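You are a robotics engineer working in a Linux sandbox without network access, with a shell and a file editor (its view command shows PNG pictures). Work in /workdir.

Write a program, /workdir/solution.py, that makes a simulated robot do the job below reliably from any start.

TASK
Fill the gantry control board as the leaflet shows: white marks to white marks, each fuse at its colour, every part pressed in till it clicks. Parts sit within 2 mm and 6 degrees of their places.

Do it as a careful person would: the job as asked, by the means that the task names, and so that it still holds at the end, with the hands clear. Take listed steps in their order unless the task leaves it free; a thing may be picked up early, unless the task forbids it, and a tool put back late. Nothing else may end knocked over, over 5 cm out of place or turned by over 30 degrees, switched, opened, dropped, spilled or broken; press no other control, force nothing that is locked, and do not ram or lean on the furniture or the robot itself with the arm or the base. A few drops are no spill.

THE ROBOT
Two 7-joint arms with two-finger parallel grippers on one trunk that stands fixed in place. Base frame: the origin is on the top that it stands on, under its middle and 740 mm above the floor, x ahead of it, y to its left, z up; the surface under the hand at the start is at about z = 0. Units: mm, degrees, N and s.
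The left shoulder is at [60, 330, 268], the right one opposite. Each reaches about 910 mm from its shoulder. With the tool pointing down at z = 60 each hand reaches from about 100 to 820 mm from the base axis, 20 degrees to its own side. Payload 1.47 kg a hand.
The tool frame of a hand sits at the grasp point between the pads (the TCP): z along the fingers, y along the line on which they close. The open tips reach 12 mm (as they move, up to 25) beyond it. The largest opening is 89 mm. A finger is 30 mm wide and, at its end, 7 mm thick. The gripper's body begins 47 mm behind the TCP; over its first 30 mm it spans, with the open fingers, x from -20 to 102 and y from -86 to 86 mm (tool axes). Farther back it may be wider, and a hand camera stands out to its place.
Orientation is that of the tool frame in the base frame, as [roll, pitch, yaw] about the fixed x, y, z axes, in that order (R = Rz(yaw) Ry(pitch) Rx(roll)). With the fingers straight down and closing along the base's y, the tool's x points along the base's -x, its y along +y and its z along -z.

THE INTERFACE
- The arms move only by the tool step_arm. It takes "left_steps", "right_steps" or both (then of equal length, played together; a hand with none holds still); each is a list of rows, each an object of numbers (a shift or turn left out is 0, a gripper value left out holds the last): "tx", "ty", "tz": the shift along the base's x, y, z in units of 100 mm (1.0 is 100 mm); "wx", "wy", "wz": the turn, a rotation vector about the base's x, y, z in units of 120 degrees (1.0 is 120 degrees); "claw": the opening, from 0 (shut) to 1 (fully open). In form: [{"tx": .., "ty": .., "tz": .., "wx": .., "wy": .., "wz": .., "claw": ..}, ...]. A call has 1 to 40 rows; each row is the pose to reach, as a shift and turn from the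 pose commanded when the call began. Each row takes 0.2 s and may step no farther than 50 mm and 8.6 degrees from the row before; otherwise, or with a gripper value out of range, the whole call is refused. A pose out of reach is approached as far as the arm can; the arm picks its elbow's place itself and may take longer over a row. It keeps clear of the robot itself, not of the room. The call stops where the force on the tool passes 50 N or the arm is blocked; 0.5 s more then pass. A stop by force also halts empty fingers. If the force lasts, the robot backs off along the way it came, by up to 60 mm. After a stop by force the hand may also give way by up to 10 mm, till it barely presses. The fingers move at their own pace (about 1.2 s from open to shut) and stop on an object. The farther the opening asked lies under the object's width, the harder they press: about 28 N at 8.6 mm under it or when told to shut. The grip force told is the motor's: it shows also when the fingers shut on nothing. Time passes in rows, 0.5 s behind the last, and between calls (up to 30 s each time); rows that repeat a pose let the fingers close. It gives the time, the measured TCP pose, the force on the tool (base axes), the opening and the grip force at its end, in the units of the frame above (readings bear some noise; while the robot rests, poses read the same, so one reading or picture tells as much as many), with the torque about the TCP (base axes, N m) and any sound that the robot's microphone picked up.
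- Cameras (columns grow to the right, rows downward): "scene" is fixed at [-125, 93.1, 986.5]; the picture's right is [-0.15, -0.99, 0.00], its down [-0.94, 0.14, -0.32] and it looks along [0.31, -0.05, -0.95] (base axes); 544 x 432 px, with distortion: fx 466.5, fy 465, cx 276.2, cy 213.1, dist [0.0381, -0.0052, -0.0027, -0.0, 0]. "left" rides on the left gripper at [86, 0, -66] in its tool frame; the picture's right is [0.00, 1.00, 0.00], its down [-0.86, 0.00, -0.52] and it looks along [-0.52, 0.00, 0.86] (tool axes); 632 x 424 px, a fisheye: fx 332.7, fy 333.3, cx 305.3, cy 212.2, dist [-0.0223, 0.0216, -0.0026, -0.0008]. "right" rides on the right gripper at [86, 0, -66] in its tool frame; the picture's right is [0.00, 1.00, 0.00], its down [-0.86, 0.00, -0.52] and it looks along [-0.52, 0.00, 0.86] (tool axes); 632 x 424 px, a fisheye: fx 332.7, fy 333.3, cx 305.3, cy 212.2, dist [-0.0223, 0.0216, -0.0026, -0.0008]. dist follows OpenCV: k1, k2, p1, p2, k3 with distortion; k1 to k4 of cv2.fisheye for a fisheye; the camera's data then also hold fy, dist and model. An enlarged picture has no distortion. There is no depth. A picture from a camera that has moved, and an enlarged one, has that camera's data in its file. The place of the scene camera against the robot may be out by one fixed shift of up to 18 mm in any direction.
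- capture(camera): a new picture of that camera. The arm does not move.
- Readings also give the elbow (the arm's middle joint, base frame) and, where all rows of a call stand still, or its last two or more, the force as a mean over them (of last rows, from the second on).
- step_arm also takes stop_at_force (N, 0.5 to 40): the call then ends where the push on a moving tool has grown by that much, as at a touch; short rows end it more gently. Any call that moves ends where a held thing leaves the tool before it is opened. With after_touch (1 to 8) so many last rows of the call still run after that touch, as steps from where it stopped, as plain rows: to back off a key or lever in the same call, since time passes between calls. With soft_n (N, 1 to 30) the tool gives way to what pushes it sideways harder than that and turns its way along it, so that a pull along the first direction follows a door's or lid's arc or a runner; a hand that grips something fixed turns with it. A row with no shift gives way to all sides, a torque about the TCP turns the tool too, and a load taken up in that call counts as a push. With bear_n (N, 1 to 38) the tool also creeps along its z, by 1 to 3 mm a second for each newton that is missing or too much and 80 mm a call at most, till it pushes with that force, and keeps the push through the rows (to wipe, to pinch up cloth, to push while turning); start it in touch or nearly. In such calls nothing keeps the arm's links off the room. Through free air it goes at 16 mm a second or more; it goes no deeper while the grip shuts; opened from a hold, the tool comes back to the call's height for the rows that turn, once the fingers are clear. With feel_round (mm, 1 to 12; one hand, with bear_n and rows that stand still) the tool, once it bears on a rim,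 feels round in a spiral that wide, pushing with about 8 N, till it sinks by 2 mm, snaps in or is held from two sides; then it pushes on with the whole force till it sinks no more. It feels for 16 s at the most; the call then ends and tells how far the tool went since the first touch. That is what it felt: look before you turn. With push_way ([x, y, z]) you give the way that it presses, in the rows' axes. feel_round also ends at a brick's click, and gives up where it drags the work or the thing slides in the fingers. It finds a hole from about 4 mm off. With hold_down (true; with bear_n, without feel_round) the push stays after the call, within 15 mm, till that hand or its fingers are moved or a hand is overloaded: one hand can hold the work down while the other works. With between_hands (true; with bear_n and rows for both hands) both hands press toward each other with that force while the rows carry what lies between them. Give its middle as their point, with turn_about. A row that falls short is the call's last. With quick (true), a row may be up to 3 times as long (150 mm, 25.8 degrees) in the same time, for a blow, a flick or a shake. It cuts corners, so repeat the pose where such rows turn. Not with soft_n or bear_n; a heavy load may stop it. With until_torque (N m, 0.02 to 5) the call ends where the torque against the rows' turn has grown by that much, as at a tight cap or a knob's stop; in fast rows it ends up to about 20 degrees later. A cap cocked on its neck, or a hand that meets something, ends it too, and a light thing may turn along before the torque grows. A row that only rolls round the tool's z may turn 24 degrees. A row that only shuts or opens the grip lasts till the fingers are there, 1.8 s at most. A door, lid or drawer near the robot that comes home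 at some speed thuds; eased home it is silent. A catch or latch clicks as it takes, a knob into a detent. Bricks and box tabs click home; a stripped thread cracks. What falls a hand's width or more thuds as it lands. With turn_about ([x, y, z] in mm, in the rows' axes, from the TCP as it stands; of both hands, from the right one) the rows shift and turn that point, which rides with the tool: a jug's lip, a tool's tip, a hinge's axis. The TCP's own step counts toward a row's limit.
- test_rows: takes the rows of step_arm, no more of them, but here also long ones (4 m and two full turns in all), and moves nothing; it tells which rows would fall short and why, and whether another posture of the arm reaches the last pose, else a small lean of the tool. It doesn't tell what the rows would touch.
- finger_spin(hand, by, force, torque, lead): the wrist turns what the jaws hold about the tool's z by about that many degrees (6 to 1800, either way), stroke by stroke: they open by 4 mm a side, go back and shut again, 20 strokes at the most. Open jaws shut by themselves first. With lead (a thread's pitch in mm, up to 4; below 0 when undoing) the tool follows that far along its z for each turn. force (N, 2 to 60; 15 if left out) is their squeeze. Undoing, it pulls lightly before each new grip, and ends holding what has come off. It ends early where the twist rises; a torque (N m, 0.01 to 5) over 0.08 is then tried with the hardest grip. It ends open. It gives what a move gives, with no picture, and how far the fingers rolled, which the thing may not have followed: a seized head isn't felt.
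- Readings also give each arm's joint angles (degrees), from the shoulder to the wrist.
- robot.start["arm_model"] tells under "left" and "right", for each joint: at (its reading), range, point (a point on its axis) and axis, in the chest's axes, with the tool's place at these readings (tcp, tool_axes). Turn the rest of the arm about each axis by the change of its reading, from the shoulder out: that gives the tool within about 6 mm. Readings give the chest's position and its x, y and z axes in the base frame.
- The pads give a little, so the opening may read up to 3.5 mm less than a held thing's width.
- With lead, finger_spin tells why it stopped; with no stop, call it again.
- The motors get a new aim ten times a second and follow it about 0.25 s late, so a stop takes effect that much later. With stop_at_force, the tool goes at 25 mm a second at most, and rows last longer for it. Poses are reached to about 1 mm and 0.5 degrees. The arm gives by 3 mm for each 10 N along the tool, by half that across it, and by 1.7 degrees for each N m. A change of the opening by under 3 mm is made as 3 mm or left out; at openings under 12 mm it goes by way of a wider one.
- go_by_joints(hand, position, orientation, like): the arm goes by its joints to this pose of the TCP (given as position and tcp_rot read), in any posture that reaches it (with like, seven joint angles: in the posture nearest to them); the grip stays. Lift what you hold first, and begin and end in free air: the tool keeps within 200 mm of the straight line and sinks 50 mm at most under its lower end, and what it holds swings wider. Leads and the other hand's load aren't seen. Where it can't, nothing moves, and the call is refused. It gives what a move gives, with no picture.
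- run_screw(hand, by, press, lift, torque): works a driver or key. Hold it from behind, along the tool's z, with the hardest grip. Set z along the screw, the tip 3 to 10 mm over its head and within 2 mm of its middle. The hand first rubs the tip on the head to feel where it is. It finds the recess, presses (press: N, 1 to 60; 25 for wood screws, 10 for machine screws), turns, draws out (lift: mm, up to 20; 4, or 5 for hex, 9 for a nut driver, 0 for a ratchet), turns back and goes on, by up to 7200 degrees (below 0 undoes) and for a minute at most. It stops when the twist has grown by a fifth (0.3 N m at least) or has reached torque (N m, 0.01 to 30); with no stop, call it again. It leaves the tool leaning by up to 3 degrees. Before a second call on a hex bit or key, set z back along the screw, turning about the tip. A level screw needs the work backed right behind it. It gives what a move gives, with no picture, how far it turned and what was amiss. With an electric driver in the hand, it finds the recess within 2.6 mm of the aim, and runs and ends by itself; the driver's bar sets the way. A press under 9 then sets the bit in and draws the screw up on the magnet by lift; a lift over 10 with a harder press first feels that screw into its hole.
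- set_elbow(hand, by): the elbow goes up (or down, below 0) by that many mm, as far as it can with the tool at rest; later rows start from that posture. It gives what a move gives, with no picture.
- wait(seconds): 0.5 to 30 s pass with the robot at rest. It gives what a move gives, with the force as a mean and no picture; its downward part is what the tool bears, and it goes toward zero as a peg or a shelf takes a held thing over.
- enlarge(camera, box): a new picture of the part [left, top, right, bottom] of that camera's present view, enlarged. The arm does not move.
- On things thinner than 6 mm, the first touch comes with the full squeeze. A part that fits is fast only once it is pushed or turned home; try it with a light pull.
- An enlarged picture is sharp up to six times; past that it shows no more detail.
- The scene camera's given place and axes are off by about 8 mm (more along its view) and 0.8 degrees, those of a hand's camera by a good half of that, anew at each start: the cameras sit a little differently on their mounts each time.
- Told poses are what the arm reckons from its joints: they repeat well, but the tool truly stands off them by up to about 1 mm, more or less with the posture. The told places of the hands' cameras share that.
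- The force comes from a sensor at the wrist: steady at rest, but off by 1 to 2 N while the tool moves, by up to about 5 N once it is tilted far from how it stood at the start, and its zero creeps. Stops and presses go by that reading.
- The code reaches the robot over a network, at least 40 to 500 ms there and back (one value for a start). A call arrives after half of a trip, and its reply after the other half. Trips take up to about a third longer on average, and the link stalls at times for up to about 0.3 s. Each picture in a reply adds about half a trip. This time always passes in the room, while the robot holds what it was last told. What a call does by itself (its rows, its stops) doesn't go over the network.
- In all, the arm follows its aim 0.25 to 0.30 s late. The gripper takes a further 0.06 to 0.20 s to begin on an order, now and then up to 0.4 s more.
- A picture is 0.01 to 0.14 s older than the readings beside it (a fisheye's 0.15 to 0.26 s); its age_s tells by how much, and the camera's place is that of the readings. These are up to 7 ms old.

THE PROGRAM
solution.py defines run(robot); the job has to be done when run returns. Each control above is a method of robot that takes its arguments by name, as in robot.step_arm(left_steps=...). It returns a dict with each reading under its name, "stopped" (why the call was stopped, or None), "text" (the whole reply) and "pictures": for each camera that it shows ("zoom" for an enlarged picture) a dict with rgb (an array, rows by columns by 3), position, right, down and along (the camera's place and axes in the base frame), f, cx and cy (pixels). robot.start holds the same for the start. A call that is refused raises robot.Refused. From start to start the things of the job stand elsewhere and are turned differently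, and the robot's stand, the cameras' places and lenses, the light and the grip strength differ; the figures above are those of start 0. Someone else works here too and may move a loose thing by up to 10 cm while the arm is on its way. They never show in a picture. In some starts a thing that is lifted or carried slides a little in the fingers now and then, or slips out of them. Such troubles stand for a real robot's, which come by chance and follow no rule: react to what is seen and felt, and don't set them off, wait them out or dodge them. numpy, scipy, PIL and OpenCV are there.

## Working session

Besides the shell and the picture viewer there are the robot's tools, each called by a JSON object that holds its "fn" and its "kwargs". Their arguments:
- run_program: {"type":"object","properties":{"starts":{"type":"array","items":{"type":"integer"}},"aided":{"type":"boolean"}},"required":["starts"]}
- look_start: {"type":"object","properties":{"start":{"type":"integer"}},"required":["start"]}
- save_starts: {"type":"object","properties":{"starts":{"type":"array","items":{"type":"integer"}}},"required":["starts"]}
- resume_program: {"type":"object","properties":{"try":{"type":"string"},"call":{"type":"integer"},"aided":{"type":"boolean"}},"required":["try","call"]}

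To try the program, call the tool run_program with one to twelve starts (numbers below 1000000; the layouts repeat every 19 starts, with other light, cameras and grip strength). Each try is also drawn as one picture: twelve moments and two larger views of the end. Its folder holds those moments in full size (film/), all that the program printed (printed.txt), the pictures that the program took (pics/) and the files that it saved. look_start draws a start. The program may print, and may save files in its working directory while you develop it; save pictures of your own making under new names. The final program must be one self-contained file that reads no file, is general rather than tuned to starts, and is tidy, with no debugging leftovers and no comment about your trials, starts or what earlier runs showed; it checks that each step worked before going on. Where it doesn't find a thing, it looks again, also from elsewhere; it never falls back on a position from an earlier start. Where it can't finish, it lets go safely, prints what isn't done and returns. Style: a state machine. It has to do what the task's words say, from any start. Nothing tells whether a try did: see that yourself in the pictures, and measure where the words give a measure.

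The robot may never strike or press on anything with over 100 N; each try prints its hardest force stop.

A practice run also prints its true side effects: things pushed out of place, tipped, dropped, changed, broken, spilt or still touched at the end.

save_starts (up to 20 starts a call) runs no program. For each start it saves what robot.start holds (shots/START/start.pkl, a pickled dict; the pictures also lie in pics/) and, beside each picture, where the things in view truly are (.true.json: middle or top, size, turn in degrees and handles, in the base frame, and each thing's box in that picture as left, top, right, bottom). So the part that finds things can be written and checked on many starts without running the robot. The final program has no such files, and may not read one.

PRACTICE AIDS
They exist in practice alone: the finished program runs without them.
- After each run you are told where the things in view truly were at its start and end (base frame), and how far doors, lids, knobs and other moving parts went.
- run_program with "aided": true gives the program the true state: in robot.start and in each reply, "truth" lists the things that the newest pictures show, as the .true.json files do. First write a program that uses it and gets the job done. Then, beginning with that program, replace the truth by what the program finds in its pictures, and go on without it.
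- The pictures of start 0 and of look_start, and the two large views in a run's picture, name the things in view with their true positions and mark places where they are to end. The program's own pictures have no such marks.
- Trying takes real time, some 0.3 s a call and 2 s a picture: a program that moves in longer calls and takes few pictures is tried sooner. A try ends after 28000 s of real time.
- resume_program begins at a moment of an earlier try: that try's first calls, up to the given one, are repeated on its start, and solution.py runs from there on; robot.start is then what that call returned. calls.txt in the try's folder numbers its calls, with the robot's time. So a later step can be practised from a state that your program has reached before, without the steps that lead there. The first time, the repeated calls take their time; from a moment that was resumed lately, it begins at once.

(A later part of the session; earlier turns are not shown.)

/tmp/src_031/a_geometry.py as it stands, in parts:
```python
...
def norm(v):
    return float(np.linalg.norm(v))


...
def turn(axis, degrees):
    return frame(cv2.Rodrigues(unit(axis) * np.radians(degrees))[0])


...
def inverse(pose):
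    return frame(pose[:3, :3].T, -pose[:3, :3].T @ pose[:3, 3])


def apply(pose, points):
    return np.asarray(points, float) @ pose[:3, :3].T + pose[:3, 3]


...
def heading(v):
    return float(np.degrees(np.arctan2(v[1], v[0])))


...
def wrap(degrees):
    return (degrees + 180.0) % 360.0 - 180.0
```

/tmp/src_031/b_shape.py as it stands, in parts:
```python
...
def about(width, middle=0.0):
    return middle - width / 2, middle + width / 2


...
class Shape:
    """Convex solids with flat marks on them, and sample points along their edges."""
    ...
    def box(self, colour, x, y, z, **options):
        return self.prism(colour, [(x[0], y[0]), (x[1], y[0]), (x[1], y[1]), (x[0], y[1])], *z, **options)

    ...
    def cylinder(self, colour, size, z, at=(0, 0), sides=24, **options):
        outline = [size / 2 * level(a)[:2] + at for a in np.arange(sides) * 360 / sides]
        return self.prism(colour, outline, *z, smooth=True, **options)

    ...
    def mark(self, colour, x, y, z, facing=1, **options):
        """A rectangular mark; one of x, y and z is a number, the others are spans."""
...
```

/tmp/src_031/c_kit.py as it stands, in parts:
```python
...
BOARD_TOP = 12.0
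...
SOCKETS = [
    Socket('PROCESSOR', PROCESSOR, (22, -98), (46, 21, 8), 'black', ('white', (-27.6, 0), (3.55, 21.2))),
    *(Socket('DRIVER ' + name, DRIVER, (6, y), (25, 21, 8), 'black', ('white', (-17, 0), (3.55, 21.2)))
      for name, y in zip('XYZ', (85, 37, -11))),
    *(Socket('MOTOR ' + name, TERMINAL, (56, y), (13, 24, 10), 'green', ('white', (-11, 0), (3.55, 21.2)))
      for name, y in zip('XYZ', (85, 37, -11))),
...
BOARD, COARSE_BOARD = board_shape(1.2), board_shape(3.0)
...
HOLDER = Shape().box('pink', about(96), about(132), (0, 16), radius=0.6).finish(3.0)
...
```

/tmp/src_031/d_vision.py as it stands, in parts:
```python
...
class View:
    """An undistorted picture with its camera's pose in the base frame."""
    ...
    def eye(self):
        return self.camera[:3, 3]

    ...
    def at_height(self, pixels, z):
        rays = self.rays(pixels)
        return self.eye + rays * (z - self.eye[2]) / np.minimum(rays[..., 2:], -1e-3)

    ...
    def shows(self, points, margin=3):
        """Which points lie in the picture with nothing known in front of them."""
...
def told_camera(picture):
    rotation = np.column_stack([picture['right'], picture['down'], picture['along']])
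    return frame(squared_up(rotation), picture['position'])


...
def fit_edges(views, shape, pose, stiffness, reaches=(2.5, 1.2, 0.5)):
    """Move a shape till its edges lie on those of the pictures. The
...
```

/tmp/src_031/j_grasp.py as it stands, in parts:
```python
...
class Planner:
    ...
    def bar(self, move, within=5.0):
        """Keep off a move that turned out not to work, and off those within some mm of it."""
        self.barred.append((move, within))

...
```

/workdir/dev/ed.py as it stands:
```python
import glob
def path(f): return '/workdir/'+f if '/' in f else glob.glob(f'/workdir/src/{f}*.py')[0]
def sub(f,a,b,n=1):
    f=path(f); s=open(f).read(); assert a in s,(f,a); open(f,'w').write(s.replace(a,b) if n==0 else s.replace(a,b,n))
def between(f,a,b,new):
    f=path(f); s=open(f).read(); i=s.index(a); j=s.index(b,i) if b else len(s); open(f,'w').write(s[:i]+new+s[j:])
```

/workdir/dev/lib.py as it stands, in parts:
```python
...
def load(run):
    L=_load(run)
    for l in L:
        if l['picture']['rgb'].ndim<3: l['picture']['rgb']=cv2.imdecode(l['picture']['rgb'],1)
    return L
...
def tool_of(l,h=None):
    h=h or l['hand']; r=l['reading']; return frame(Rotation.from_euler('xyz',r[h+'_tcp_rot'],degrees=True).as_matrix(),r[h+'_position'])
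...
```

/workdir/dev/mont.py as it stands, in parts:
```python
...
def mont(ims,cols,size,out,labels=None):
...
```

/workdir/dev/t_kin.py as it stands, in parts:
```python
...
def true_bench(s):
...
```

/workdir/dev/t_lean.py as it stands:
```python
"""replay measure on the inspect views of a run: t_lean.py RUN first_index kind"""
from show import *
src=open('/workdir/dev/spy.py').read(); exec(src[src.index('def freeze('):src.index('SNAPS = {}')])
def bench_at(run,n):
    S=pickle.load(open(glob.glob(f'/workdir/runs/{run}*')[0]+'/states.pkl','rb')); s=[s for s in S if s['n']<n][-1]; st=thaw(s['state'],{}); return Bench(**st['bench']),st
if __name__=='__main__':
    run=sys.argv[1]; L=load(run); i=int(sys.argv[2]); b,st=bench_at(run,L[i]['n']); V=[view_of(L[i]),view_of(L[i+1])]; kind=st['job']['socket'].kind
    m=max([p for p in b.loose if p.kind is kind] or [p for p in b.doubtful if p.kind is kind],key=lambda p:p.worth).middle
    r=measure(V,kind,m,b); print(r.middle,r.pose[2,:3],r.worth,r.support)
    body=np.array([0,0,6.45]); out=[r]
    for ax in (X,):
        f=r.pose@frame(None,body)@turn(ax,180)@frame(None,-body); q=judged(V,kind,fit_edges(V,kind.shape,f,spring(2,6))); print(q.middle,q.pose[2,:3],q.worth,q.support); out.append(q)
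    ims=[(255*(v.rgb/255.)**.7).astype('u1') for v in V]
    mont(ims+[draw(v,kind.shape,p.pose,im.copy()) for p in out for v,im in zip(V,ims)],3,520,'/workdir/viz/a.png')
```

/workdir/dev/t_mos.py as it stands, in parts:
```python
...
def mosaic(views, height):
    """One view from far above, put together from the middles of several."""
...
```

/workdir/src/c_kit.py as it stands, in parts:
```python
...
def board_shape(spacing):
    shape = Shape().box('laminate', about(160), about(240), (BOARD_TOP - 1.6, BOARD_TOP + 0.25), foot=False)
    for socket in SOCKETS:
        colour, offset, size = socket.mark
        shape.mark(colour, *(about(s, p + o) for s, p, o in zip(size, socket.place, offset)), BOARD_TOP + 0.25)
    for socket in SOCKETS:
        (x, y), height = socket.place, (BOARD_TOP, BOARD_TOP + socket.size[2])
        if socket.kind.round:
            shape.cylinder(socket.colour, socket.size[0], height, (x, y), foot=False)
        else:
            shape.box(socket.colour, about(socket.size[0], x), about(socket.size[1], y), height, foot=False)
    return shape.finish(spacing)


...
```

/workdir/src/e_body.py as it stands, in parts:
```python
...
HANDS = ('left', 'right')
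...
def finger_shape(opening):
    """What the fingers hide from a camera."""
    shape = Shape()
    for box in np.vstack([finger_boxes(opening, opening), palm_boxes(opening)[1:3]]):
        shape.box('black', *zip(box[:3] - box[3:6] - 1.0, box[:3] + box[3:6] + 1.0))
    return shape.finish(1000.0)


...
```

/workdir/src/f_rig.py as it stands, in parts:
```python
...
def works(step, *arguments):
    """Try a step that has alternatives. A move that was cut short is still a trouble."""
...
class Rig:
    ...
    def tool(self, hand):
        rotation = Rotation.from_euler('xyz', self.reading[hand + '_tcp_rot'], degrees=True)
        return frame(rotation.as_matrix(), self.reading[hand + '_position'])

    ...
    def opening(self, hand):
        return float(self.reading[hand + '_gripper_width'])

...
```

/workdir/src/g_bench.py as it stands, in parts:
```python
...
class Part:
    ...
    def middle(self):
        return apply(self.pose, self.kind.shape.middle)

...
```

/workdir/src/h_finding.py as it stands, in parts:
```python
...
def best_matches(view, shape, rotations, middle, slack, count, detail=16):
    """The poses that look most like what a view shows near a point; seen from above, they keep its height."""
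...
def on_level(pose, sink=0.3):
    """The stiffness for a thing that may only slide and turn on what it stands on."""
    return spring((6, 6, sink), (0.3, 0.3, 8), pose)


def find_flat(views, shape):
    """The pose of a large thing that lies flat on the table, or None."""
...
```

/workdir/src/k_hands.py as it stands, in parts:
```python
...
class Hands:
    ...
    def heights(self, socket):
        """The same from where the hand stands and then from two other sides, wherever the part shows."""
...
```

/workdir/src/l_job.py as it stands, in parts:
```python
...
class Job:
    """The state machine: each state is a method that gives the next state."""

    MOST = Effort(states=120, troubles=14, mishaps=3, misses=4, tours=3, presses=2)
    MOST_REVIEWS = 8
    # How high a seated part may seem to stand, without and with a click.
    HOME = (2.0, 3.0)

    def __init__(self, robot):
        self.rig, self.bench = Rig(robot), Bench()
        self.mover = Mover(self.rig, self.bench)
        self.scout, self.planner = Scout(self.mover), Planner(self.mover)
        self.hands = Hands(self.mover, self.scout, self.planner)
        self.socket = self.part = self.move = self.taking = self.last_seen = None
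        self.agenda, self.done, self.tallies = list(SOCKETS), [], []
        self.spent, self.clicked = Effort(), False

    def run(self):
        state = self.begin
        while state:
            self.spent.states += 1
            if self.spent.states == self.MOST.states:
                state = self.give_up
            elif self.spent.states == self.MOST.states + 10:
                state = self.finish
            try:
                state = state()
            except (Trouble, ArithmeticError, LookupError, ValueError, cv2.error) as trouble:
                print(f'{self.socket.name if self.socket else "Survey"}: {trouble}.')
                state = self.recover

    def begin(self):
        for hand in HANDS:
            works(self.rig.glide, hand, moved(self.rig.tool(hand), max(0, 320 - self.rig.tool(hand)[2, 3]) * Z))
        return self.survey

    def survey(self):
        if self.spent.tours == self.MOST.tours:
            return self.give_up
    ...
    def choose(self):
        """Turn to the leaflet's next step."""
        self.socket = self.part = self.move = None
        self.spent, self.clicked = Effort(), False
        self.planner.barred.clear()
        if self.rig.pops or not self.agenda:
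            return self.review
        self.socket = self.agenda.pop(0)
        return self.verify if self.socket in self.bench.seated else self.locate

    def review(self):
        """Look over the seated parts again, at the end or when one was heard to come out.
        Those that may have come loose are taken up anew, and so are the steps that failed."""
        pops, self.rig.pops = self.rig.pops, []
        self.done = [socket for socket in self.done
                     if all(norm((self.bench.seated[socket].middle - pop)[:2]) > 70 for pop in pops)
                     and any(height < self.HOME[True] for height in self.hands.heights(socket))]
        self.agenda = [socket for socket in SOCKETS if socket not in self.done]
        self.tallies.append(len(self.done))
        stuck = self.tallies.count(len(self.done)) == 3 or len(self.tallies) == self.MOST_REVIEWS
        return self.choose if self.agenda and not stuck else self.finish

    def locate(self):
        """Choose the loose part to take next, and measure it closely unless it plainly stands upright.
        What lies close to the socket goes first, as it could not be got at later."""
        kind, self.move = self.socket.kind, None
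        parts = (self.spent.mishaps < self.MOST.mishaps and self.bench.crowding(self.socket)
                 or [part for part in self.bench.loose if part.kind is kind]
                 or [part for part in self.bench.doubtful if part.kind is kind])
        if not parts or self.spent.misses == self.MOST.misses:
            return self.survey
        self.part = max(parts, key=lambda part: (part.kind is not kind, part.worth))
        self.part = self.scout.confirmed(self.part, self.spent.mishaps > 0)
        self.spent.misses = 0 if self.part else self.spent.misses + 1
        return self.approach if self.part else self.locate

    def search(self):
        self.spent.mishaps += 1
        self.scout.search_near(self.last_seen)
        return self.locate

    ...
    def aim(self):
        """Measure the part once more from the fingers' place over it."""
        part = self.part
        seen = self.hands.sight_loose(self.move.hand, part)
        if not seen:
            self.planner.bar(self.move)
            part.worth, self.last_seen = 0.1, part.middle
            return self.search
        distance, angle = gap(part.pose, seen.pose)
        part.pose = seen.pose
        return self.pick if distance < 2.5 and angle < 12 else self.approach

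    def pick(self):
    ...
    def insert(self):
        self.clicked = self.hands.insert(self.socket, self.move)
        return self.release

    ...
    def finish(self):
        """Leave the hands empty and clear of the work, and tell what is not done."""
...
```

```bash
cd /workdir && cat > /tmp/e3.py <<'EOF'
import sys; sys.path.insert(0,'/workdir/dev')
from ed import *
sub('l',"    MOST_REVIEWS = 8\n","    MOST_REVIEWS_WITHOUT_GAIN = 3\n")
sub('l',"self.agenda, self.done, self.tallies = list(SOCKETS), [], []","self.agenda, self.done, self.done_at_reviews = list(SOCKETS), [], []")
sub('l',"""                state = self.recover
""","""                self.spent.troubles += 1
                state = self.give_up if self.spent.troubles == self.MOST.troubles else self.recover
""")
sub('l',"""        if self.rig.pops or not self.agenda:
            return self.review
""","""        if (self.rig.pops or not self.agenda) and self.done_at_reviews.count(len(self.done)) < self.MOST_REVIEWS_WITHOUT_GAIN:
            return self.review
        if not self.agenda:
            return self.finish
""")
between('l',"        pops, self.rig.pops = self.rig.pops, []","    def locate",'''        pops, self.rig.pops = self.rig.pops, []
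        self.done_at_reviews.append(len(self.done))
        self.done = [socket for socket in self.done
                     if all(norm((self.bench.seated[socket].middle - pop)[:2]) > 70 for pop in pops)
                     and any(height < self.HOME[True] for height in self.hands.heights(socket))]
        self.agenda = [socket for socket in SOCKETS if socket not in self.done]
        return self.choose if self.agenda else self.finish

''')
sub('l',"if not parts or self.spent.misses == self.MOST.misses:","if not parts or self.spent.misses >= self.MOST.misses:")
sub('l',"""        if not seen:
            self.planner.bar(self.move)
""","""        if not seen or self.spent.misses == self.MOST.misses:
            self.planner.bar(self.move)
""")
sub('l',"""        return self.pick if distance < 2.5 and angle < 12 else self.approach
""","""        if distance < 2.5 and angle < 12:
            return self.pick
        self.spent.misses += 1
        return self.approach
""")
sub('l',"""        self.spent.mishaps += 1
        if move:
""","""        for hand in HANDS:
            if self.rig.tool(hand)[2, 3] < 70:
                works(hands.rise, hand, 40)
        self.spent.mishaps += 1
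        if move:
""")
EOF
python3 /tmp/e3.py && cat > dev/t_mos2.py <<'EOF'
from t_lean import *
from t_kin import true_bench
import t_stock
RUNS=[r for r in t_stock.RUNS if os.path.exists(f'/workdir/runs/{r}/log.pkl') and int(r[:3]) not in (32,33,34)]
def tours(run):
    L=load(run); out=[]; cur=[]
    for l in L:
        if tool_of(l)[2,3]>230 and (not isinstance(l['tag'][0],str) or l['tag'][0]=='survey'):
            cur.append(l)
            if len(cur)==12: out.append(cur); cur=[]
        elif len(cur)>=8: out.append(cur); cur=[]
        else: cur=[]
    return out[:2]
if __name__=='__main__':
    for run in eval('RUNS'+(sys.argv[1] if len(sys.argv)>1 else '')):
        bd,lf,ho,_=true_bench(int(run.split('start')[1]))
        b=pickle.load(open(f'/workdir/runs/{run}/bench.pkl','rb')) if os.path.exists(f'/workdir/runs/{run}/bench.pkl') else None
        for T in tours(run):
            mk=lambda l,c:View(l['picture'],told_camera(l['picture'])@c,[(finger_shape(88.7),tool_of(l))])
            t=time.time(); p=find_flat([mk(l,np.eye(4)) for l in T],COARSE_BOARD); t1=time.time()-t
            d=lambda p,q,k=1:None if p is None else np.r_[(p-q)[:3,3],wrap(k*heading((inverse(q)@p)[:3,0]))/k].round(1)
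            h=b and find_flat([mk(l,b['corr'][l['hand']]) for l in T],HOLDER)
            print(run,len(T),'board',d(p,bd),'holder',d(h,ho,2),f'{t1:.1f}s',flush=True)
EOF
OMP_NUM_THREADS=1 timeout 570 python3 dev/t_mos2.py
```

```text
010_start12 12 board [ 1.2 -1.1 -3.7 -0.5] holder [3.8 0.9 0.2 0.4] 1.1s
010_start13 12 board [ 0.8 -4.  -3.  -0.1] holder [-3.8 -0.6 -2.3 -0.1] 1.1s
013_start2 12 board [ 1.4 -4.2 -7.4 -0.5] holder [-4.9 -2.1 -6.4 -0.6] 1.0s
013_start6 12 board None holder [-3.9 -3.8  7.5  0.1] 1.0s
013_start8 12 board [ 0.9  5.8  0.1 -0. ] holder [ 1.1 -0.  -0.3  0.1] 1.3s
013_start11 12 board [-1.4 -1.2  5.7  0.1] holder [ 0.3  1.1  5.6 -0.3] 1.1s
013_start15 12 board [-5.2  0.7 -3.2  0.1] holder [-0.1  4.6 -3.7  0.1] 1.0s
013_start18 12 board [-4.3 -2.3 -3.3  0.6] holder [-3.2 -2.  -3.7 -0.2] 1.1s
019_start4 12 board [-13.7  -0.6  -3.5  -0. ] holder [-0.7  0.4 -0.1  0.2] 1.1s
024_start0 12 board [-1.5 -0.7  9.4  0.1] holder [-0.6  0.3  0.4  0. ] 1.1s
027_start1 12 board [0.1 0.4 1.8 0.4] holder [0.8 2.1 0.1 0.4] 1.1s
027_start1 12 board None holder None 1.0s
028_start22 12 board [ 6.2  0.7 -4.1 -0.4] holder [-3.2 -2.7  0.   0. ] 0.7s
028_start22 12 board [ 1.3 -7.6 -3.1 -0.5] holder None 0.7s
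028_start25 12 board [ 1.8  1.   4.9 -0.5] holder [ 0.1  0.4 -0.   0. ] 0.7s
029_start27 12 board [-4.8 -3.7 -6.7 -0.2] holder [ 0.3 -1.4 -0.  -0. ] 0.7s
029_start30 12 board [ 0.2 -1.6  2.  -0.3] holder [-0.2 -0.7 -1.  -0.7] 0.7s
029_start31 12 board [ 1.9 -2.  -2.4 -0. ] holder [1.5 0.3 1.1 0.4] 0.7s
029_start37 12 board [0.5 3.3 3.7 0.5] holder [ 0.5  0.1 -1.1  0.2] 0.7s
030_start40 12 board [-6.9  0.8 -3.8  0. ] holder [1.1 0.6 0.1 0.2] 0.7s
030_start46 12 board [ 7.  -1.5 -7.8 -0.1] holder [-0.1 -0.1  0.1 -0. ] 0.9s
030_start47 12 board [ 1.2 -7.4  0.7  0.2] holder [ 1.8 -1.7 -0.6  0. ] 0.9s
030_start48 12 board [-4.2 -7.5 -1.5  0.5] holder [-1.3  1.  -0.3  0.2] 0.9s
030_start51 12 board [-2.8  6.4  7.2  0.4] holder [-1.2  0.  -0.1  0.5] 0.8s
030_start53 12 board [ 0.2 -2.9 -5.9 -0. ] holder [ 0.1 -1.   0.  -0.2] 0.7s
030_start54 12 board [ 4.  -1.6 -1.9  0. ] holder [ 0.6  0.3 -0.9  0.1] 0.7s
030_start55 12 board [-7.9  4.   4.3 -0. ] holder [-2.2 -0.5 -0.9  0. ] 0.7s
031_start38 12 board [ 6.1 -2.2  2.8 -0.2] holder [ 0.8 -0.4  0.6 -0. ] 0.7s
031_start39 12 board [ 6.9 -2.5  4.5 -0.3] holder [-0.3 -0.3  0.3  0.1] 0.7s
031_start41 12 board [ 3.1 -4.4 12.9  0.8] holder [ 0.1  1.7 -0.5  0.7] 0.7s
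031_start41 12 board [-5.6 -0.   7.5  0.9] holder None 0.7s
031_start42 12 board [-3.8  2.4 -3.7 -0.3] holder [-0.  -0.5  0.4 -0.2] 0.7s
031_start43 12 board [-3.7  3.4  0.7 -0.5] holder [-2.4 -0.8 -0.8 -0.7] 0.7s
031_start43 12 board [ 1.2  2.   0.9 -0.5] holder [-2.3 -1.5 -1.3 -0.7] 0.7s
031_start44 12 board [-1.6  1.9  4.9 -0. ] holder [1.  0.4 0.2 0.6] 0.7s
031_start45 12 board [ 1.   3.5  0.8 -0.2] holder [ 0.7 -2.2 -0.   0.1] 0.7s
031_start49 12 board [ 0.2 -0.5 -3.3  0.6] holder [0.7 0.3 0.2 0. ] 0.7s
031_start50 12 board [-3.   0.3  1.5 -0.1] holder [ 0.2 -1.1  0.1  0.1] 0.7s
031_start52 12 board [-0.5  0.9  1.6 -0. ] holder [ 1.4 -1.  -0.3 -0.1] 0.7s
031_start56 12 board None holder [ 0.9  0.3 -0.7  0.1] 1.0s
031_start56 12 board [-2.4  1.5  2.6  0.4] holder [ 4.1 -2.2 -7.4  0.1] 1.1s
031_start65 12 board [-3.8 -2.2  1.4 -0.1] holder [ 0.1 -0.2 -0.9 -0. ] 1.0s
```

```bash
cd /workdir && cat > dev/t_mos3.py <<'EOF'
from t_mos2 import *
from t_mos import mosaic
def cands(views, shape):
    whole, turns = mosaic(views, shape.high[2] if shape is HOLDER else 14), [turn(Z, a) for a in range(0, 360, 10)]
    ms=[m for x, y in itertools.product((200, 440), (-200, 40, 280)) for m in best_matches(whole, shape, turns, np.array([x, y, shape.middle[2]]), 130, 2, shape.span // 9)]
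    return sorted(ms,key=lambda m:-m[0])
def ff(views,shape,true):
    out=[]
    for s0,pose in cands(views,shape)[:6]:
        best=[]
        for view in sorted(views,key=lambda v:-v.shows(apply(pose,shape.points)).mean())[:2]:
            turns = [turn(Z, heading(pose[:3, 0]) + a) for a in range(-10, 11, 2)]
            score, p = best_matches(view, shape, turns, apply(pose, shape.middle), 20, 1, 40)[0]
            fit = fit_edges([view], shape, p, on_level(p, 4), (5, 3, 1.5, 1))
            best.append((fit.support*score,score,fit.support,view.shows(apply(p, shape.points)).mean(),fit.pose))
        b=max(best,key=lambda b:b[0]*b[3]); p=b[4]
        ok=norm((p-true)[:2,3])<20 and abs(wrap((1+(shape is HOLDER))*heading((inverse(true)@p)[:3,0])))<6
        out.append((b[0]*b[3],f"{'*' if ok else ''}{s0:.2f}/{b[1]:.2f}/{b[2]:.2f}/{b[3]:.2f}={b[0]*b[3]:.2f}",ok))
    t=max([o for o in out if o[2]],default=(0,'--'));f=max([o for o in out if not o[2]],default=(0,'--'))
    return t[1]+' vs '+f[1]
for run in eval('RUNS'+(sys.argv[1] if len(sys.argv)>1 else '')):
    bd,lf,ho,_=true_bench(int(run.split('start')[1]))
    for T in tours(run):
        V=[View(l['picture'],told_camera(l['picture']),[(finger_shape(88.7),tool_of(l))]) for l in T]; t=time.time()
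        print(run,ff(V,COARSE_BOARD,bd),' | ',ff(V,HOLDER,ho),f'{time.time()-t:.1f}',flush=True)
EOF
OMP_NUM_THREADS=1 timeout 570 python3 dev/t_mos3.py
```

```text
010_start12 *0.53/0.65/0.79/0.83=0.43 vs 0.38/0.28/0.21/0.97=0.06  |  *0.62/0.41/0.93/1.00=0.38 vs 0.52/0.36/0.35/0.66=0.08 3.7
010_start13 *0.44/0.59/0.75/1.00=0.44 vs 0.33/0.20/0.08/0.82=0.01  |  *0.74/0.63/0.95/1.00=0.60 vs 0.46/0.26/0.27/1.00=0.07 3.3
013_start2 *0.42/0.71/0.72/0.51=0.26 vs 0.32/0.27/0.09/0.96=0.02  |  *0.78/0.65/0.94/1.00=0.61 vs 0.53/0.44/0.11/0.95=0.05 3.5
013_start6 -- vs 0.41/0.26/0.09/0.66=0.02  |  *0.63/0.53/0.93/1.00=0.49 vs 0.41/0.43/0.15/0.93=0.06 3.5
013_start8 *0.68/0.61/0.80/1.00=0.49 vs 0.35/0.30/0.15/1.00=0.05  |  *0.82/0.59/0.92/1.00=0.54 vs 0.48/0.28/0.14/0.78=0.03 3.8
013_start11 *0.38/0.52/0.76/0.99=0.39 vs 0.34/0.27/0.09/0.97=0.02  |  *0.78/0.57/0.83/1.00=0.47 vs 0.47/0.45/0.11/1.00=0.05 3.8
013_start15 *0.40/0.72/0.72/0.51=0.27 vs 0.35/0.26/0.11/0.99=0.03  |  *0.75/0.66/0.94/1.00=0.62 vs 0.45/0.45/0.17/1.00=0.07 3.8
013_start18 *0.66/0.60/0.80/0.90=0.43 vs 0.40/0.26/0.09/0.92=0.02  |  *0.75/0.67/0.88/0.97=0.58 vs 0.50/0.30/0.10/1.00=0.03 3.4
019_start4 -- vs 0.36/0.22/0.09/0.91=0.02  |  *0.76/0.68/0.94/1.00=0.64 vs 0.52/0.44/0.13/0.97=0.05 3.6
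024_start0 *0.44/0.54/0.74/1.00=0.40 vs 0.33/0.20/0.09/0.86=0.02  |  *0.76/0.56/0.92/1.00=0.51 vs 0.47/0.41/0.13/1.00=0.05 3.7
027_start1 *0.73/0.67/0.79/1.00=0.53 vs 0.46/0.32/0.09/0.98=0.03  |  *0.87/0.47/0.88/1.00=0.42 vs 0.50/0.37/0.16/0.90=0.05 3.3
027_start1 *0.45/0.37/0.53/1.00=0.19 vs 0.36/0.25/0.06/0.89=0.01  |  -- vs 0.48/0.30/0.10/0.99=0.03 3.6
028_start22 *0.39/0.52/0.77/1.00=0.40 vs 0.33/0.24/0.09/0.89=0.02  |  *0.71/0.56/0.67/1.00=0.37 vs 0.50/0.22/0.32/1.00=0.07 3.6
028_start22 -- vs 0.33/0.27/0.09/1.00=0.02  |  -- vs 0.51/0.36/0.13/0.66=0.03 3.5
028_start25 *0.52/0.61/0.77/1.00=0.47 vs 0.38/0.29/0.12/0.65=0.02  |  *0.74/0.54/0.93/1.00=0.50 vs 0.50/0.38/0.10/1.00=0.04 3.8
029_start27 *0.60/0.53/0.75/1.00=0.40 vs 0.41/0.25/0.10/0.98=0.03  |  *0.58/0.62/0.93/1.00=0.58 vs 0.49/0.30/0.08/1.00=0.02 3.4
029_start30 *0.54/0.61/0.78/0.98=0.47 vs 0.39/0.26/0.09/0.98=0.02  |  *0.81/0.62/0.83/1.00=0.52 vs 0.45/0.45/0.14/1.00=0.06 3.9
029_start31 *0.67/0.59/0.70/0.89=0.37 vs 0.32/0.23/0.22/0.99=0.05  |  *0.71/0.47/0.92/1.00=0.43 vs 0.53/0.37/0.38/0.66=0.09 3.6
029_start37 *0.74/0.62/0.83/0.91=0.47 vs 0.45/0.28/0.09/0.91=0.02  |  *0.79/0.59/0.86/0.97=0.49 vs 0.51/0.31/0.09/1.00=0.03 3.6
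030_start40 *0.37/0.72/0.66/0.51=0.24 vs 0.35/0.31/0.04/0.92=0.01  |  *0.70/0.65/0.94/1.00=0.61 vs 0.48/0.46/0.11/1.00=0.05 3.6
030_start46 *0.50/0.61/0.75/1.00=0.46 vs 0.42/0.26/0.09/0.96=0.02  |  *0.57/0.58/0.97/1.00=0.56 vs 0.49/0.26/0.10/1.00=0.03 3.6
030_start47 *0.40/0.53/0.77/1.00=0.41 vs 0.35/0.18/0.11/0.84=0.02  |  *0.80/0.64/0.94/1.00=0.60 vs 0.46/0.23/0.26/1.00=0.06 3.2
030_start48 *0.39/0.50/0.81/0.66=0.27 vs 0.34/0.31/0.10/0.86=0.03  |  *0.82/0.70/0.89/1.00=0.62 vs 0.49/0.36/0.07/1.00=0.03 3.4
030_start51 *0.47/0.58/0.76/0.96=0.42 vs 0.32/0.21/0.12/0.59=0.01  |  *0.76/0.66/0.92/1.00=0.61 vs 0.45/0.25/0.27/1.00=0.07 3.5
030_start53 *0.51/0.59/0.74/1.00=0.44 vs 0.36/0.27/0.09/0.99=0.02  |  *0.76/0.65/0.93/1.00=0.60 vs 0.48/0.36/0.24/1.00=0.09 3.5
030_start54 *0.55/0.46/0.79/0.90=0.32 vs 0.40/0.30/0.12/0.94=0.04  |  *0.82/0.69/0.76/0.93=0.49 vs 0.46/0.21/0.19/1.00=0.04 3.3
030_start55 *0.42/0.56/0.73/0.73=0.30 vs 0.41/0.33/0.09/0.99=0.03  |  *0.83/0.60/0.89/1.00=0.54 vs 0.51/0.48/0.09/1.00=0.04 3.6
031_start38 *0.45/0.59/0.73/1.00=0.43 vs 0.33/0.23/0.10/0.85=0.02  |  *0.73/0.60/0.96/1.00=0.57 vs 0.47/0.45/0.12/1.00=0.05 3.9
031_start39 *0.37/0.68/0.73/1.00=0.49 vs 0.44/0.31/0.08/0.98=0.02  |  *0.56/0.61/0.93/1.00=0.57 vs 0.52/0.33/0.09/1.00=0.03 3.9
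031_start41 *0.34/0.62/0.70/0.46=0.20 vs 0.34/0.34/0.04/1.00=0.01  |  *0.70/0.54/0.81/0.76=0.33 vs 0.47/0.27/0.33/1.00=0.09 3.4
031_start41 -- vs 0.40/0.27/0.09/0.98=0.02  |  -- vs 0.53/0.27/0.28/0.83=0.06 3.8
031_start42 *0.46/0.59/0.73/1.00=0.43 vs 0.34/0.23/0.08/0.87=0.02  |  *0.71/0.67/0.94/1.00=0.62 vs 0.47/0.46/0.15/1.00=0.07 3.8
031_start43 *0.46/0.62/0.79/1.00=0.49 vs 0.36/0.29/0.11/0.98=0.03  |  *0.64/0.51/0.90/1.00=0.46 vs 0.47/0.22/0.24/1.00=0.05 3.3
031_start43 *0.57/0.64/0.79/0.94=0.47 vs 0.31/0.21/0.12/1.00=0.02  |  *0.65/0.49/0.84/1.00=0.42 vs 0.53/0.39/0.09/1.00=0.04 3.5
031_start44 *0.39/0.55/0.74/1.00=0.41 vs 0.38/0.24/0.08/0.94=0.02  |  *0.73/0.56/0.94/1.00=0.53 vs 0.49/0.46/0.10/1.00=0.05 3.6
031_start45 *0.46/0.55/0.76/0.98=0.41 vs 0.35/0.26/0.10/0.97=0.02  |  *0.79/0.62/0.91/1.00=0.56 vs 0.47/0.46/0.13/1.00=0.06 3.7
031_start49 *0.46/0.54/0.74/0.98=0.39 vs 0.36/0.25/0.10/0.98=0.02  |  *0.77/0.64/0.88/1.00=0.56 vs 0.39/0.36/0.30/1.00=0.11 3.7
031_start50 *0.63/0.60/0.77/0.79=0.37 vs 0.38/0.28/0.12/0.88=0.03  |  *0.70/0.44/0.94/1.00=0.41 vs 0.44/0.36/0.37/0.67=0.09 3.7
031_start52 *0.45/0.53/0.79/0.98=0.41 vs 0.35/0.30/0.13/1.00=0.04  |  *0.79/0.62/0.97/1.00=0.60 vs 0.51/0.39/0.11/1.00=0.04 3.4
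031_start56 *0.46/0.41/0.85/0.89=0.31 vs 0.43/0.32/0.12/0.92=0.04  |  *0.79/0.59/0.80/1.00=0.47 vs 0.48/0.44/0.10/1.00=0.04 3.5
031_start56 *0.47/0.51/0.81/0.95=0.40 vs 0.34/0.18/0.33/0.53=0.03  |  *0.77/0.65/0.72/1.00=0.46 vs 0.56/0.31/0.10/1.00=0.03 3.9
031_start65 *0.72/0.64/0.76/1.00=0.49 vs 0.42/0.28/0.10/0.99=0.03  |  *0.58/0.54/0.89/1.00=0.48 vs 0.49/0.31/0.15/0.79=0.04 3.7
```

```bash
cd /workdir && cat > /tmp/t.py <<'EOF'
import sys; sys.path.insert(0,'/workdir/dev')
from t_mos2 import *
from t_mos import mosaic
ims=[]
for run,k in (('013_start6',0),('019_start4',0),('028_start22',1),('031_start41',1)):
    T=tours(run)[k]; V=[View(l['picture'],told_camera(l['picture']),[(finger_shape(88.7),tool_of(l))]) for l in T]
    ims.append(mosaic(V,14).rgb); print([ (l['n'],tool_of(l)[:3,3].round().tolist()) for l in T])
mont(ims,2,780,'/workdir/viz/a.png')
EOF
OMP_NUM_THREADS=1 python3 /tmp/t.py
```

```text
[(7, [214.0, 454.0, 314.0]), (10, [340.0, 454.0, 325.0]), (13, [529.0, 454.0, 325.0]), (16, [530.0, 240.0, 326.0]), (19, [340.0, 238.0, 326.0]), (22, [159.0, 210.0, 325.0]), (26, [158.0, -5.0, 325.0]), (29, [368.0, -5.0, 325.0]), (32, [530.0, -34.0, 325.0]), (35, [530.0, -248.0, 326.0]), (38, [340.0, -248.0, 326.0]), (41, [159.0, -220.0, 326.0])]
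[(8, [214.0, 453.0, 314.0]), (11, [340.0, 454.0, 325.0]), (14, [529.0, 455.0, 326.0]), (17, [530.0, 238.0, 325.0]), (20, [340.0, 238.0, 326.0]), (23, [158.0, 210.0, 325.0]), (27, [158.0, -5.0, 325.0]), (30, [368.0, -5.0, 325.0]), (33, [530.0, -33.0, 326.0]), (36, [530.0, -248.0, 325.0]), (39, [340.0, -248.0, 325.0]), (42, [158.0, -220.0, 325.0])]
[(640, [150.0, 450.0, 325.0]), (643, [291.0, 425.0, 323.0]), (646, [481.0, 424.0, 322.0]), (649, [510.0, 235.0, 325.0]), (652, [359.0, 235.0, 325.0]), (655, [150.0, 235.0, 325.0]), (659, [150.0, 19.0, 325.0]), (662, [321.0, 19.0, 325.0]), (665, [481.0, -4.0, 323.0]), (668, [510.0, -194.0, 325.0]), (671, [359.0, -195.0, 325.0]), (674, [109.0, -192.0, 324.0])]
[(399, [150.0, 450.0, 325.0]), (402, [291.0, 425.0, 323.0]), (405, [482.0, 425.0, 323.0]), (408, [511.0, 236.0, 326.0]), (411, [360.0, 235.0, 326.0]), (414, [150.0, 236.0, 326.0]), (418, [149.0, 20.0, 325.0]), (421, [320.0, 20.0, 326.0]), (424, [480.0, -5.0, 323.0]), (427, [511.0, -194.0, 325.0]), (430, [359.0, -194.0, 325.0]), (433, [110.0, -192.0, 324.0])]
```

View /workdir/viz/a.png

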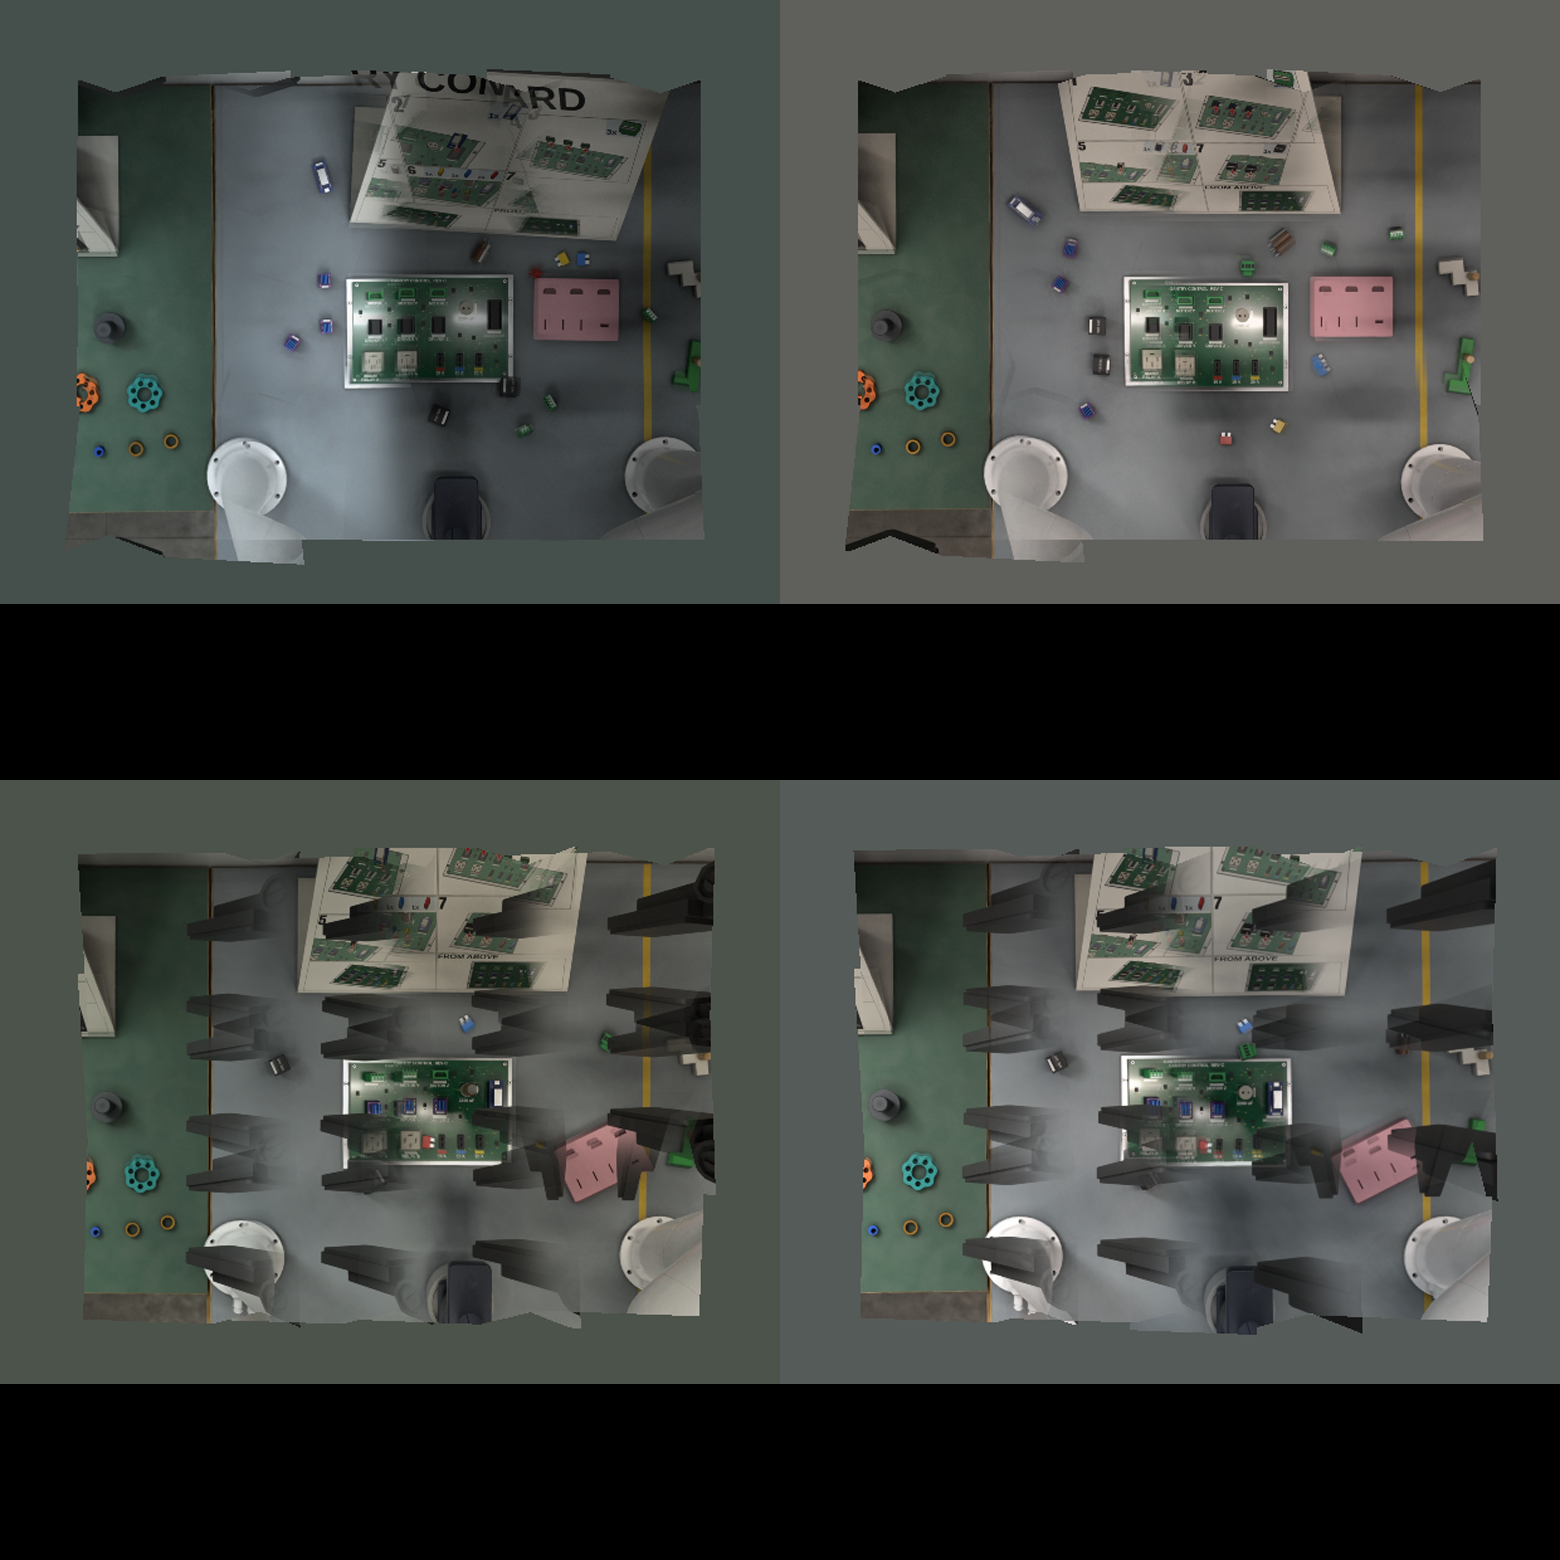

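```bash
cd /workdir && cat > dev/t_mos4.py <<'EOF'
from t_mos2 import *
from t_mos import mosaic
def rimmed(spacing,col):
    shape = Shape().box(col, about(166), about(251), (0, 4.5), foot=False).box('laminate', about(160), about(240), (BOARD_TOP - 1.6, BOARD_TOP + 0.25), foot=False)
    for socket in SOCKETS:
        colour, offset, size = socket.mark
        shape.mark(colour, *(about(s, p + o) for s, p, o in zip(size, socket.place, offset)), BOARD_TOP + 0.25)
    for socket in SOCKETS:
        (x, y), height = socket.place, (BOARD_TOP, BOARD_TOP + socket.size[2])
        if socket.kind.round: shape.cylinder(socket.colour, socket.size[0], height, (x, y), foot=False)
        else: shape.box(socket.colour, about(socket.size[0], x), about(socket.size[1], y), height, foot=False)
    return shape.finish(spacing)
RIM=rimmed(3.,'white')
def rank(views,shape,true,cell):
    ms=[]
    for view in views:
        ms+=best_matches(view, shape, [turn(Z, a) for a in range(0, 360, 10)], view.at_height(view.size / 2, shape.middle[2]), 130, 2, shape.span // cell)
    ms.sort(key=lambda m:-m[0]); ok=[norm((p-true)[:2,3])<25 and abs(wrap(heading((inverse(true)@p)[:3,0])))<12 for s,p in ms]
    return f'{ok.index(True):2d} {ms[ok.index(True)][0]:.2f}/{ms[ok.index(False)][0]:.2f}' if any(ok) else '-- ---------'
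def mrank(views,shape,true,cell):
    whole=mosaic(views,14); ms=[m for x, y in itertools.product((200, 440), (-200, 40, 280)) for m in best_matches(whole, shape, [turn(Z, a) for a in range(0, 360, 10)], np.array([x, y, shape.middle[2]]), 130, 2, shape.span // cell)]
    ms.sort(key=lambda m:-m[0]); ok=[norm((p-true)[:2,3])<25 and abs(wrap(heading((inverse(true)@p)[:3,0])))<12 for s,p in ms]
    return f'{ok.index(True):2d} {ms[ok.index(True)][0]:.2f}/{ms[ok.index(False)][0]:.2f}' if any(ok) else '-- ---------'
for run in eval('RUNS'+(sys.argv[1] if len(sys.argv)>1 else '')):
    bd,lf,ho,_=true_bench(int(run.split('start')[1]))
    for T in tours(run):
        V=[View(l['picture'],told_camera(l['picture']),[(finger_shape(l['reading'][l['hand']+'_gripper_width']),tool_of(l))]) for l in T]; t=time.time()
        print(run,rank(V,COARSE_BOARD,bd,9),' | rim',rank(V,RIM,bd,9),' | rim7',rank(V,RIM,bd,7),' | mos',mrank(V,RIM,bd,9),f'{time.time()-t:.1f}',flush=True)
EOF
OMP_NUM_THREADS=1 timeout 570 python3 dev/t_mos4.py
```

```text
010_start12  0 0.58/0.51  | rim  0 0.64/0.53  | rim7  0 0.60/0.49  | mos  0 0.52/0.43 2.2
010_start13  0 0.55/0.47  | rim  0 0.57/0.52  | rim7  0 0.60/0.45  | mos  0 0.46/0.38 2.2
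013_start2  1 0.48/0.51  | rim  1 0.50/0.51  | rim7  0 0.49/0.45  | mos  0 0.45/0.39 2.3
013_start6 -- ---------  | rim  2 0.51/0.52  | rim7  0 0.50/0.49  | mos -- --------- 2.6
013_start8  0 0.63/0.50  | rim  0 0.66/0.51  | rim7  0 0.68/0.48  | mos  0 0.78/0.50 2.5
013_start11  2 0.50/0.59  | rim  2 0.49/0.59  | rim7  1 0.52/0.57  | mos  0 0.49/0.38 2.1
013_start15  1 0.51/0.56  | rim  1 0.52/0.53  | rim7  0 0.53/0.46  | mos  0 0.46/0.37 2.2
013_start18  0 0.62/0.44  | rim  0 0.63/0.46  | rim7  0 0.62/0.42  | mos  0 0.71/0.44 2.2
019_start4 -- ---------  | rim  1 0.50/0.55  | rim7  0 0.55/0.46  | mos  1 0.38/0.40 2.2
024_start0  0 0.55/0.52  | rim  0 0.54/0.53  | rim7  0 0.51/0.50  | mos  0 0.42/0.37 2.2
027_start1  0 0.72/0.50  | rim  0 0.73/0.50  | rim7  0 0.72/0.45  | mos  0 0.78/0.51 2.2
027_start1  0 0.50/0.48  | rim  1 0.49/0.53  | rim7  1 0.49/0.49  | mos  0 0.60/0.37 2.3
028_start22  3 0.46/0.49  | rim  5 0.45/0.50  | rim7  1 0.50/0.50  | mos  0 0.43/0.39 2.3
028_start22  0 0.51/0.50  | rim  0 0.53/0.50  | rim7  0 0.50/0.48  | mos  0 0.53/0.43 2.3
028_start25  0 0.64/0.50  | rim  0 0.65/0.51  | rim7  0 0.61/0.48  | mos  0 0.54/0.40 3.2
029_start27  0 0.59/0.49  | rim  0 0.63/0.51  | rim7  0 0.57/0.48  | mos  0 0.66/0.46 4.0
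029_start30  0 0.60/0.53  | rim  0 0.58/0.53  | rim7  0 0.64/0.48  | mos  0 0.60/0.44 4.8
029_start31  0 0.61/0.49  | rim  0 0.64/0.52  | rim7  0 0.61/0.47  | mos  0 0.66/0.44 3.7
029_start37  0 0.64/0.48  | rim  0 0.65/0.51  | rim7  0 0.66/0.45  | mos  0 0.79/0.50 4.4
030_start40  1 0.48/0.59  | rim  1 0.50/0.56  | rim7  0 0.55/0.44  | mos  0 0.41/0.39 3.4
030_start46  0 0.68/0.50  | rim  0 0.72/0.53  | rim7  0 0.67/0.47  | mos  0 0.74/0.49 3.4
030_start47  0 0.50/0.49  | rim  0 0.53/0.52  | rim7  0 0.52/0.48  | mos  0 0.41/0.38 3.4
030_start48  0 0.60/0.53  | rim  0 0.69/0.52  | rim7  0 0.68/0.50  | mos  0 0.48/0.36 4.0
030_start51  0 0.62/0.52  | rim  0 0.59/0.53  | rim7  0 0.58/0.47  | mos  0 0.47/0.40 3.5
030_start53  0 0.53/0.49  | rim  0 0.58/0.52  | rim7  0 0.57/0.49  | mos  0 0.51/0.39 3.5
030_start54  0 0.57/0.48  | rim  0 0.49/0.49  | rim7  0 0.59/0.46  | mos  0 0.58/0.42 4.4
030_start55  0 0.55/0.44  | rim  0 0.58/0.45  | rim7  0 0.61/0.44  | mos  0 0.46/0.42 3.9
031_start38  0 0.57/0.55  | rim  0 0.56/0.53  | rim7  0 0.60/0.53  | mos  0 0.49/0.38 4.8
031_start39  0 0.74/0.49  | rim  0 0.76/0.51  | rim7  0 0.71/0.47  | mos  0 0.77/0.50 5.0
031_start41  0 0.49/0.48  | rim  4 0.45/0.52  | rim7  0 0.50/0.49  | mos  1 0.35/0.38 4.3
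031_start41  0 0.50/0.47  | rim  2 0.45/0.50  | rim7  1 0.45/0.47  | mos  0 0.49/0.44 4.3
031_start42  0 0.55/0.54  | rim  0 0.59/0.53  | rim7  0 0.59/0.47  | mos  0 0.50/0.41 3.6
031_start43  0 0.59/0.55  | rim  0 0.61/0.54  | rim7  0 0.62/0.48  | mos  0 0.45/0.38 3.4
031_start43  0 0.65/0.54  | rim  0 0.66/0.53  | rim7  0 0.64/0.51  | mos  0 0.63/0.36 3.3
031_start44  0 0.53/0.51  | rim  0 0.56/0.52  | rim7  0 0.55/0.51  | mos  0 0.43/0.40 3.2
031_start45  2 0.48/0.54  | rim  2 0.51/0.55  | rim7  0 0.56/0.52  | mos  0 0.54/0.40 3.2
031_start49  0 0.47/0.42  | rim  0 0.48/0.44  | rim7  0 0.54/0.41  | mos  0 0.53/0.41 3.6
031_start50  0 0.55/0.49  | rim  0 0.61/0.51  | rim7  0 0.59/0.47  | mos  0 0.61/0.42 3.4
031_start52  0 0.50/0.40  | rim  0 0.50/0.42  | rim7  0 0.52/0.40  | mos  0 0.49/0.38 3.7
031_start56  9 0.38/0.50  | rim 10 0.38/0.51  | rim7  4 0.40/0.46  | mos  0 0.54/0.45 3.5
031_start56  1 0.52/0.52  | rim  2 0.50/0.54  | rim7  0 0.51/0.49  | mos  0 0.49/0.36 3.3
031_start65  0 0.70/0.49  | rim  0 0.70/0.52  | rim7  0 0.70/0.48  | mos  0 0.72/0.48 3.5
```

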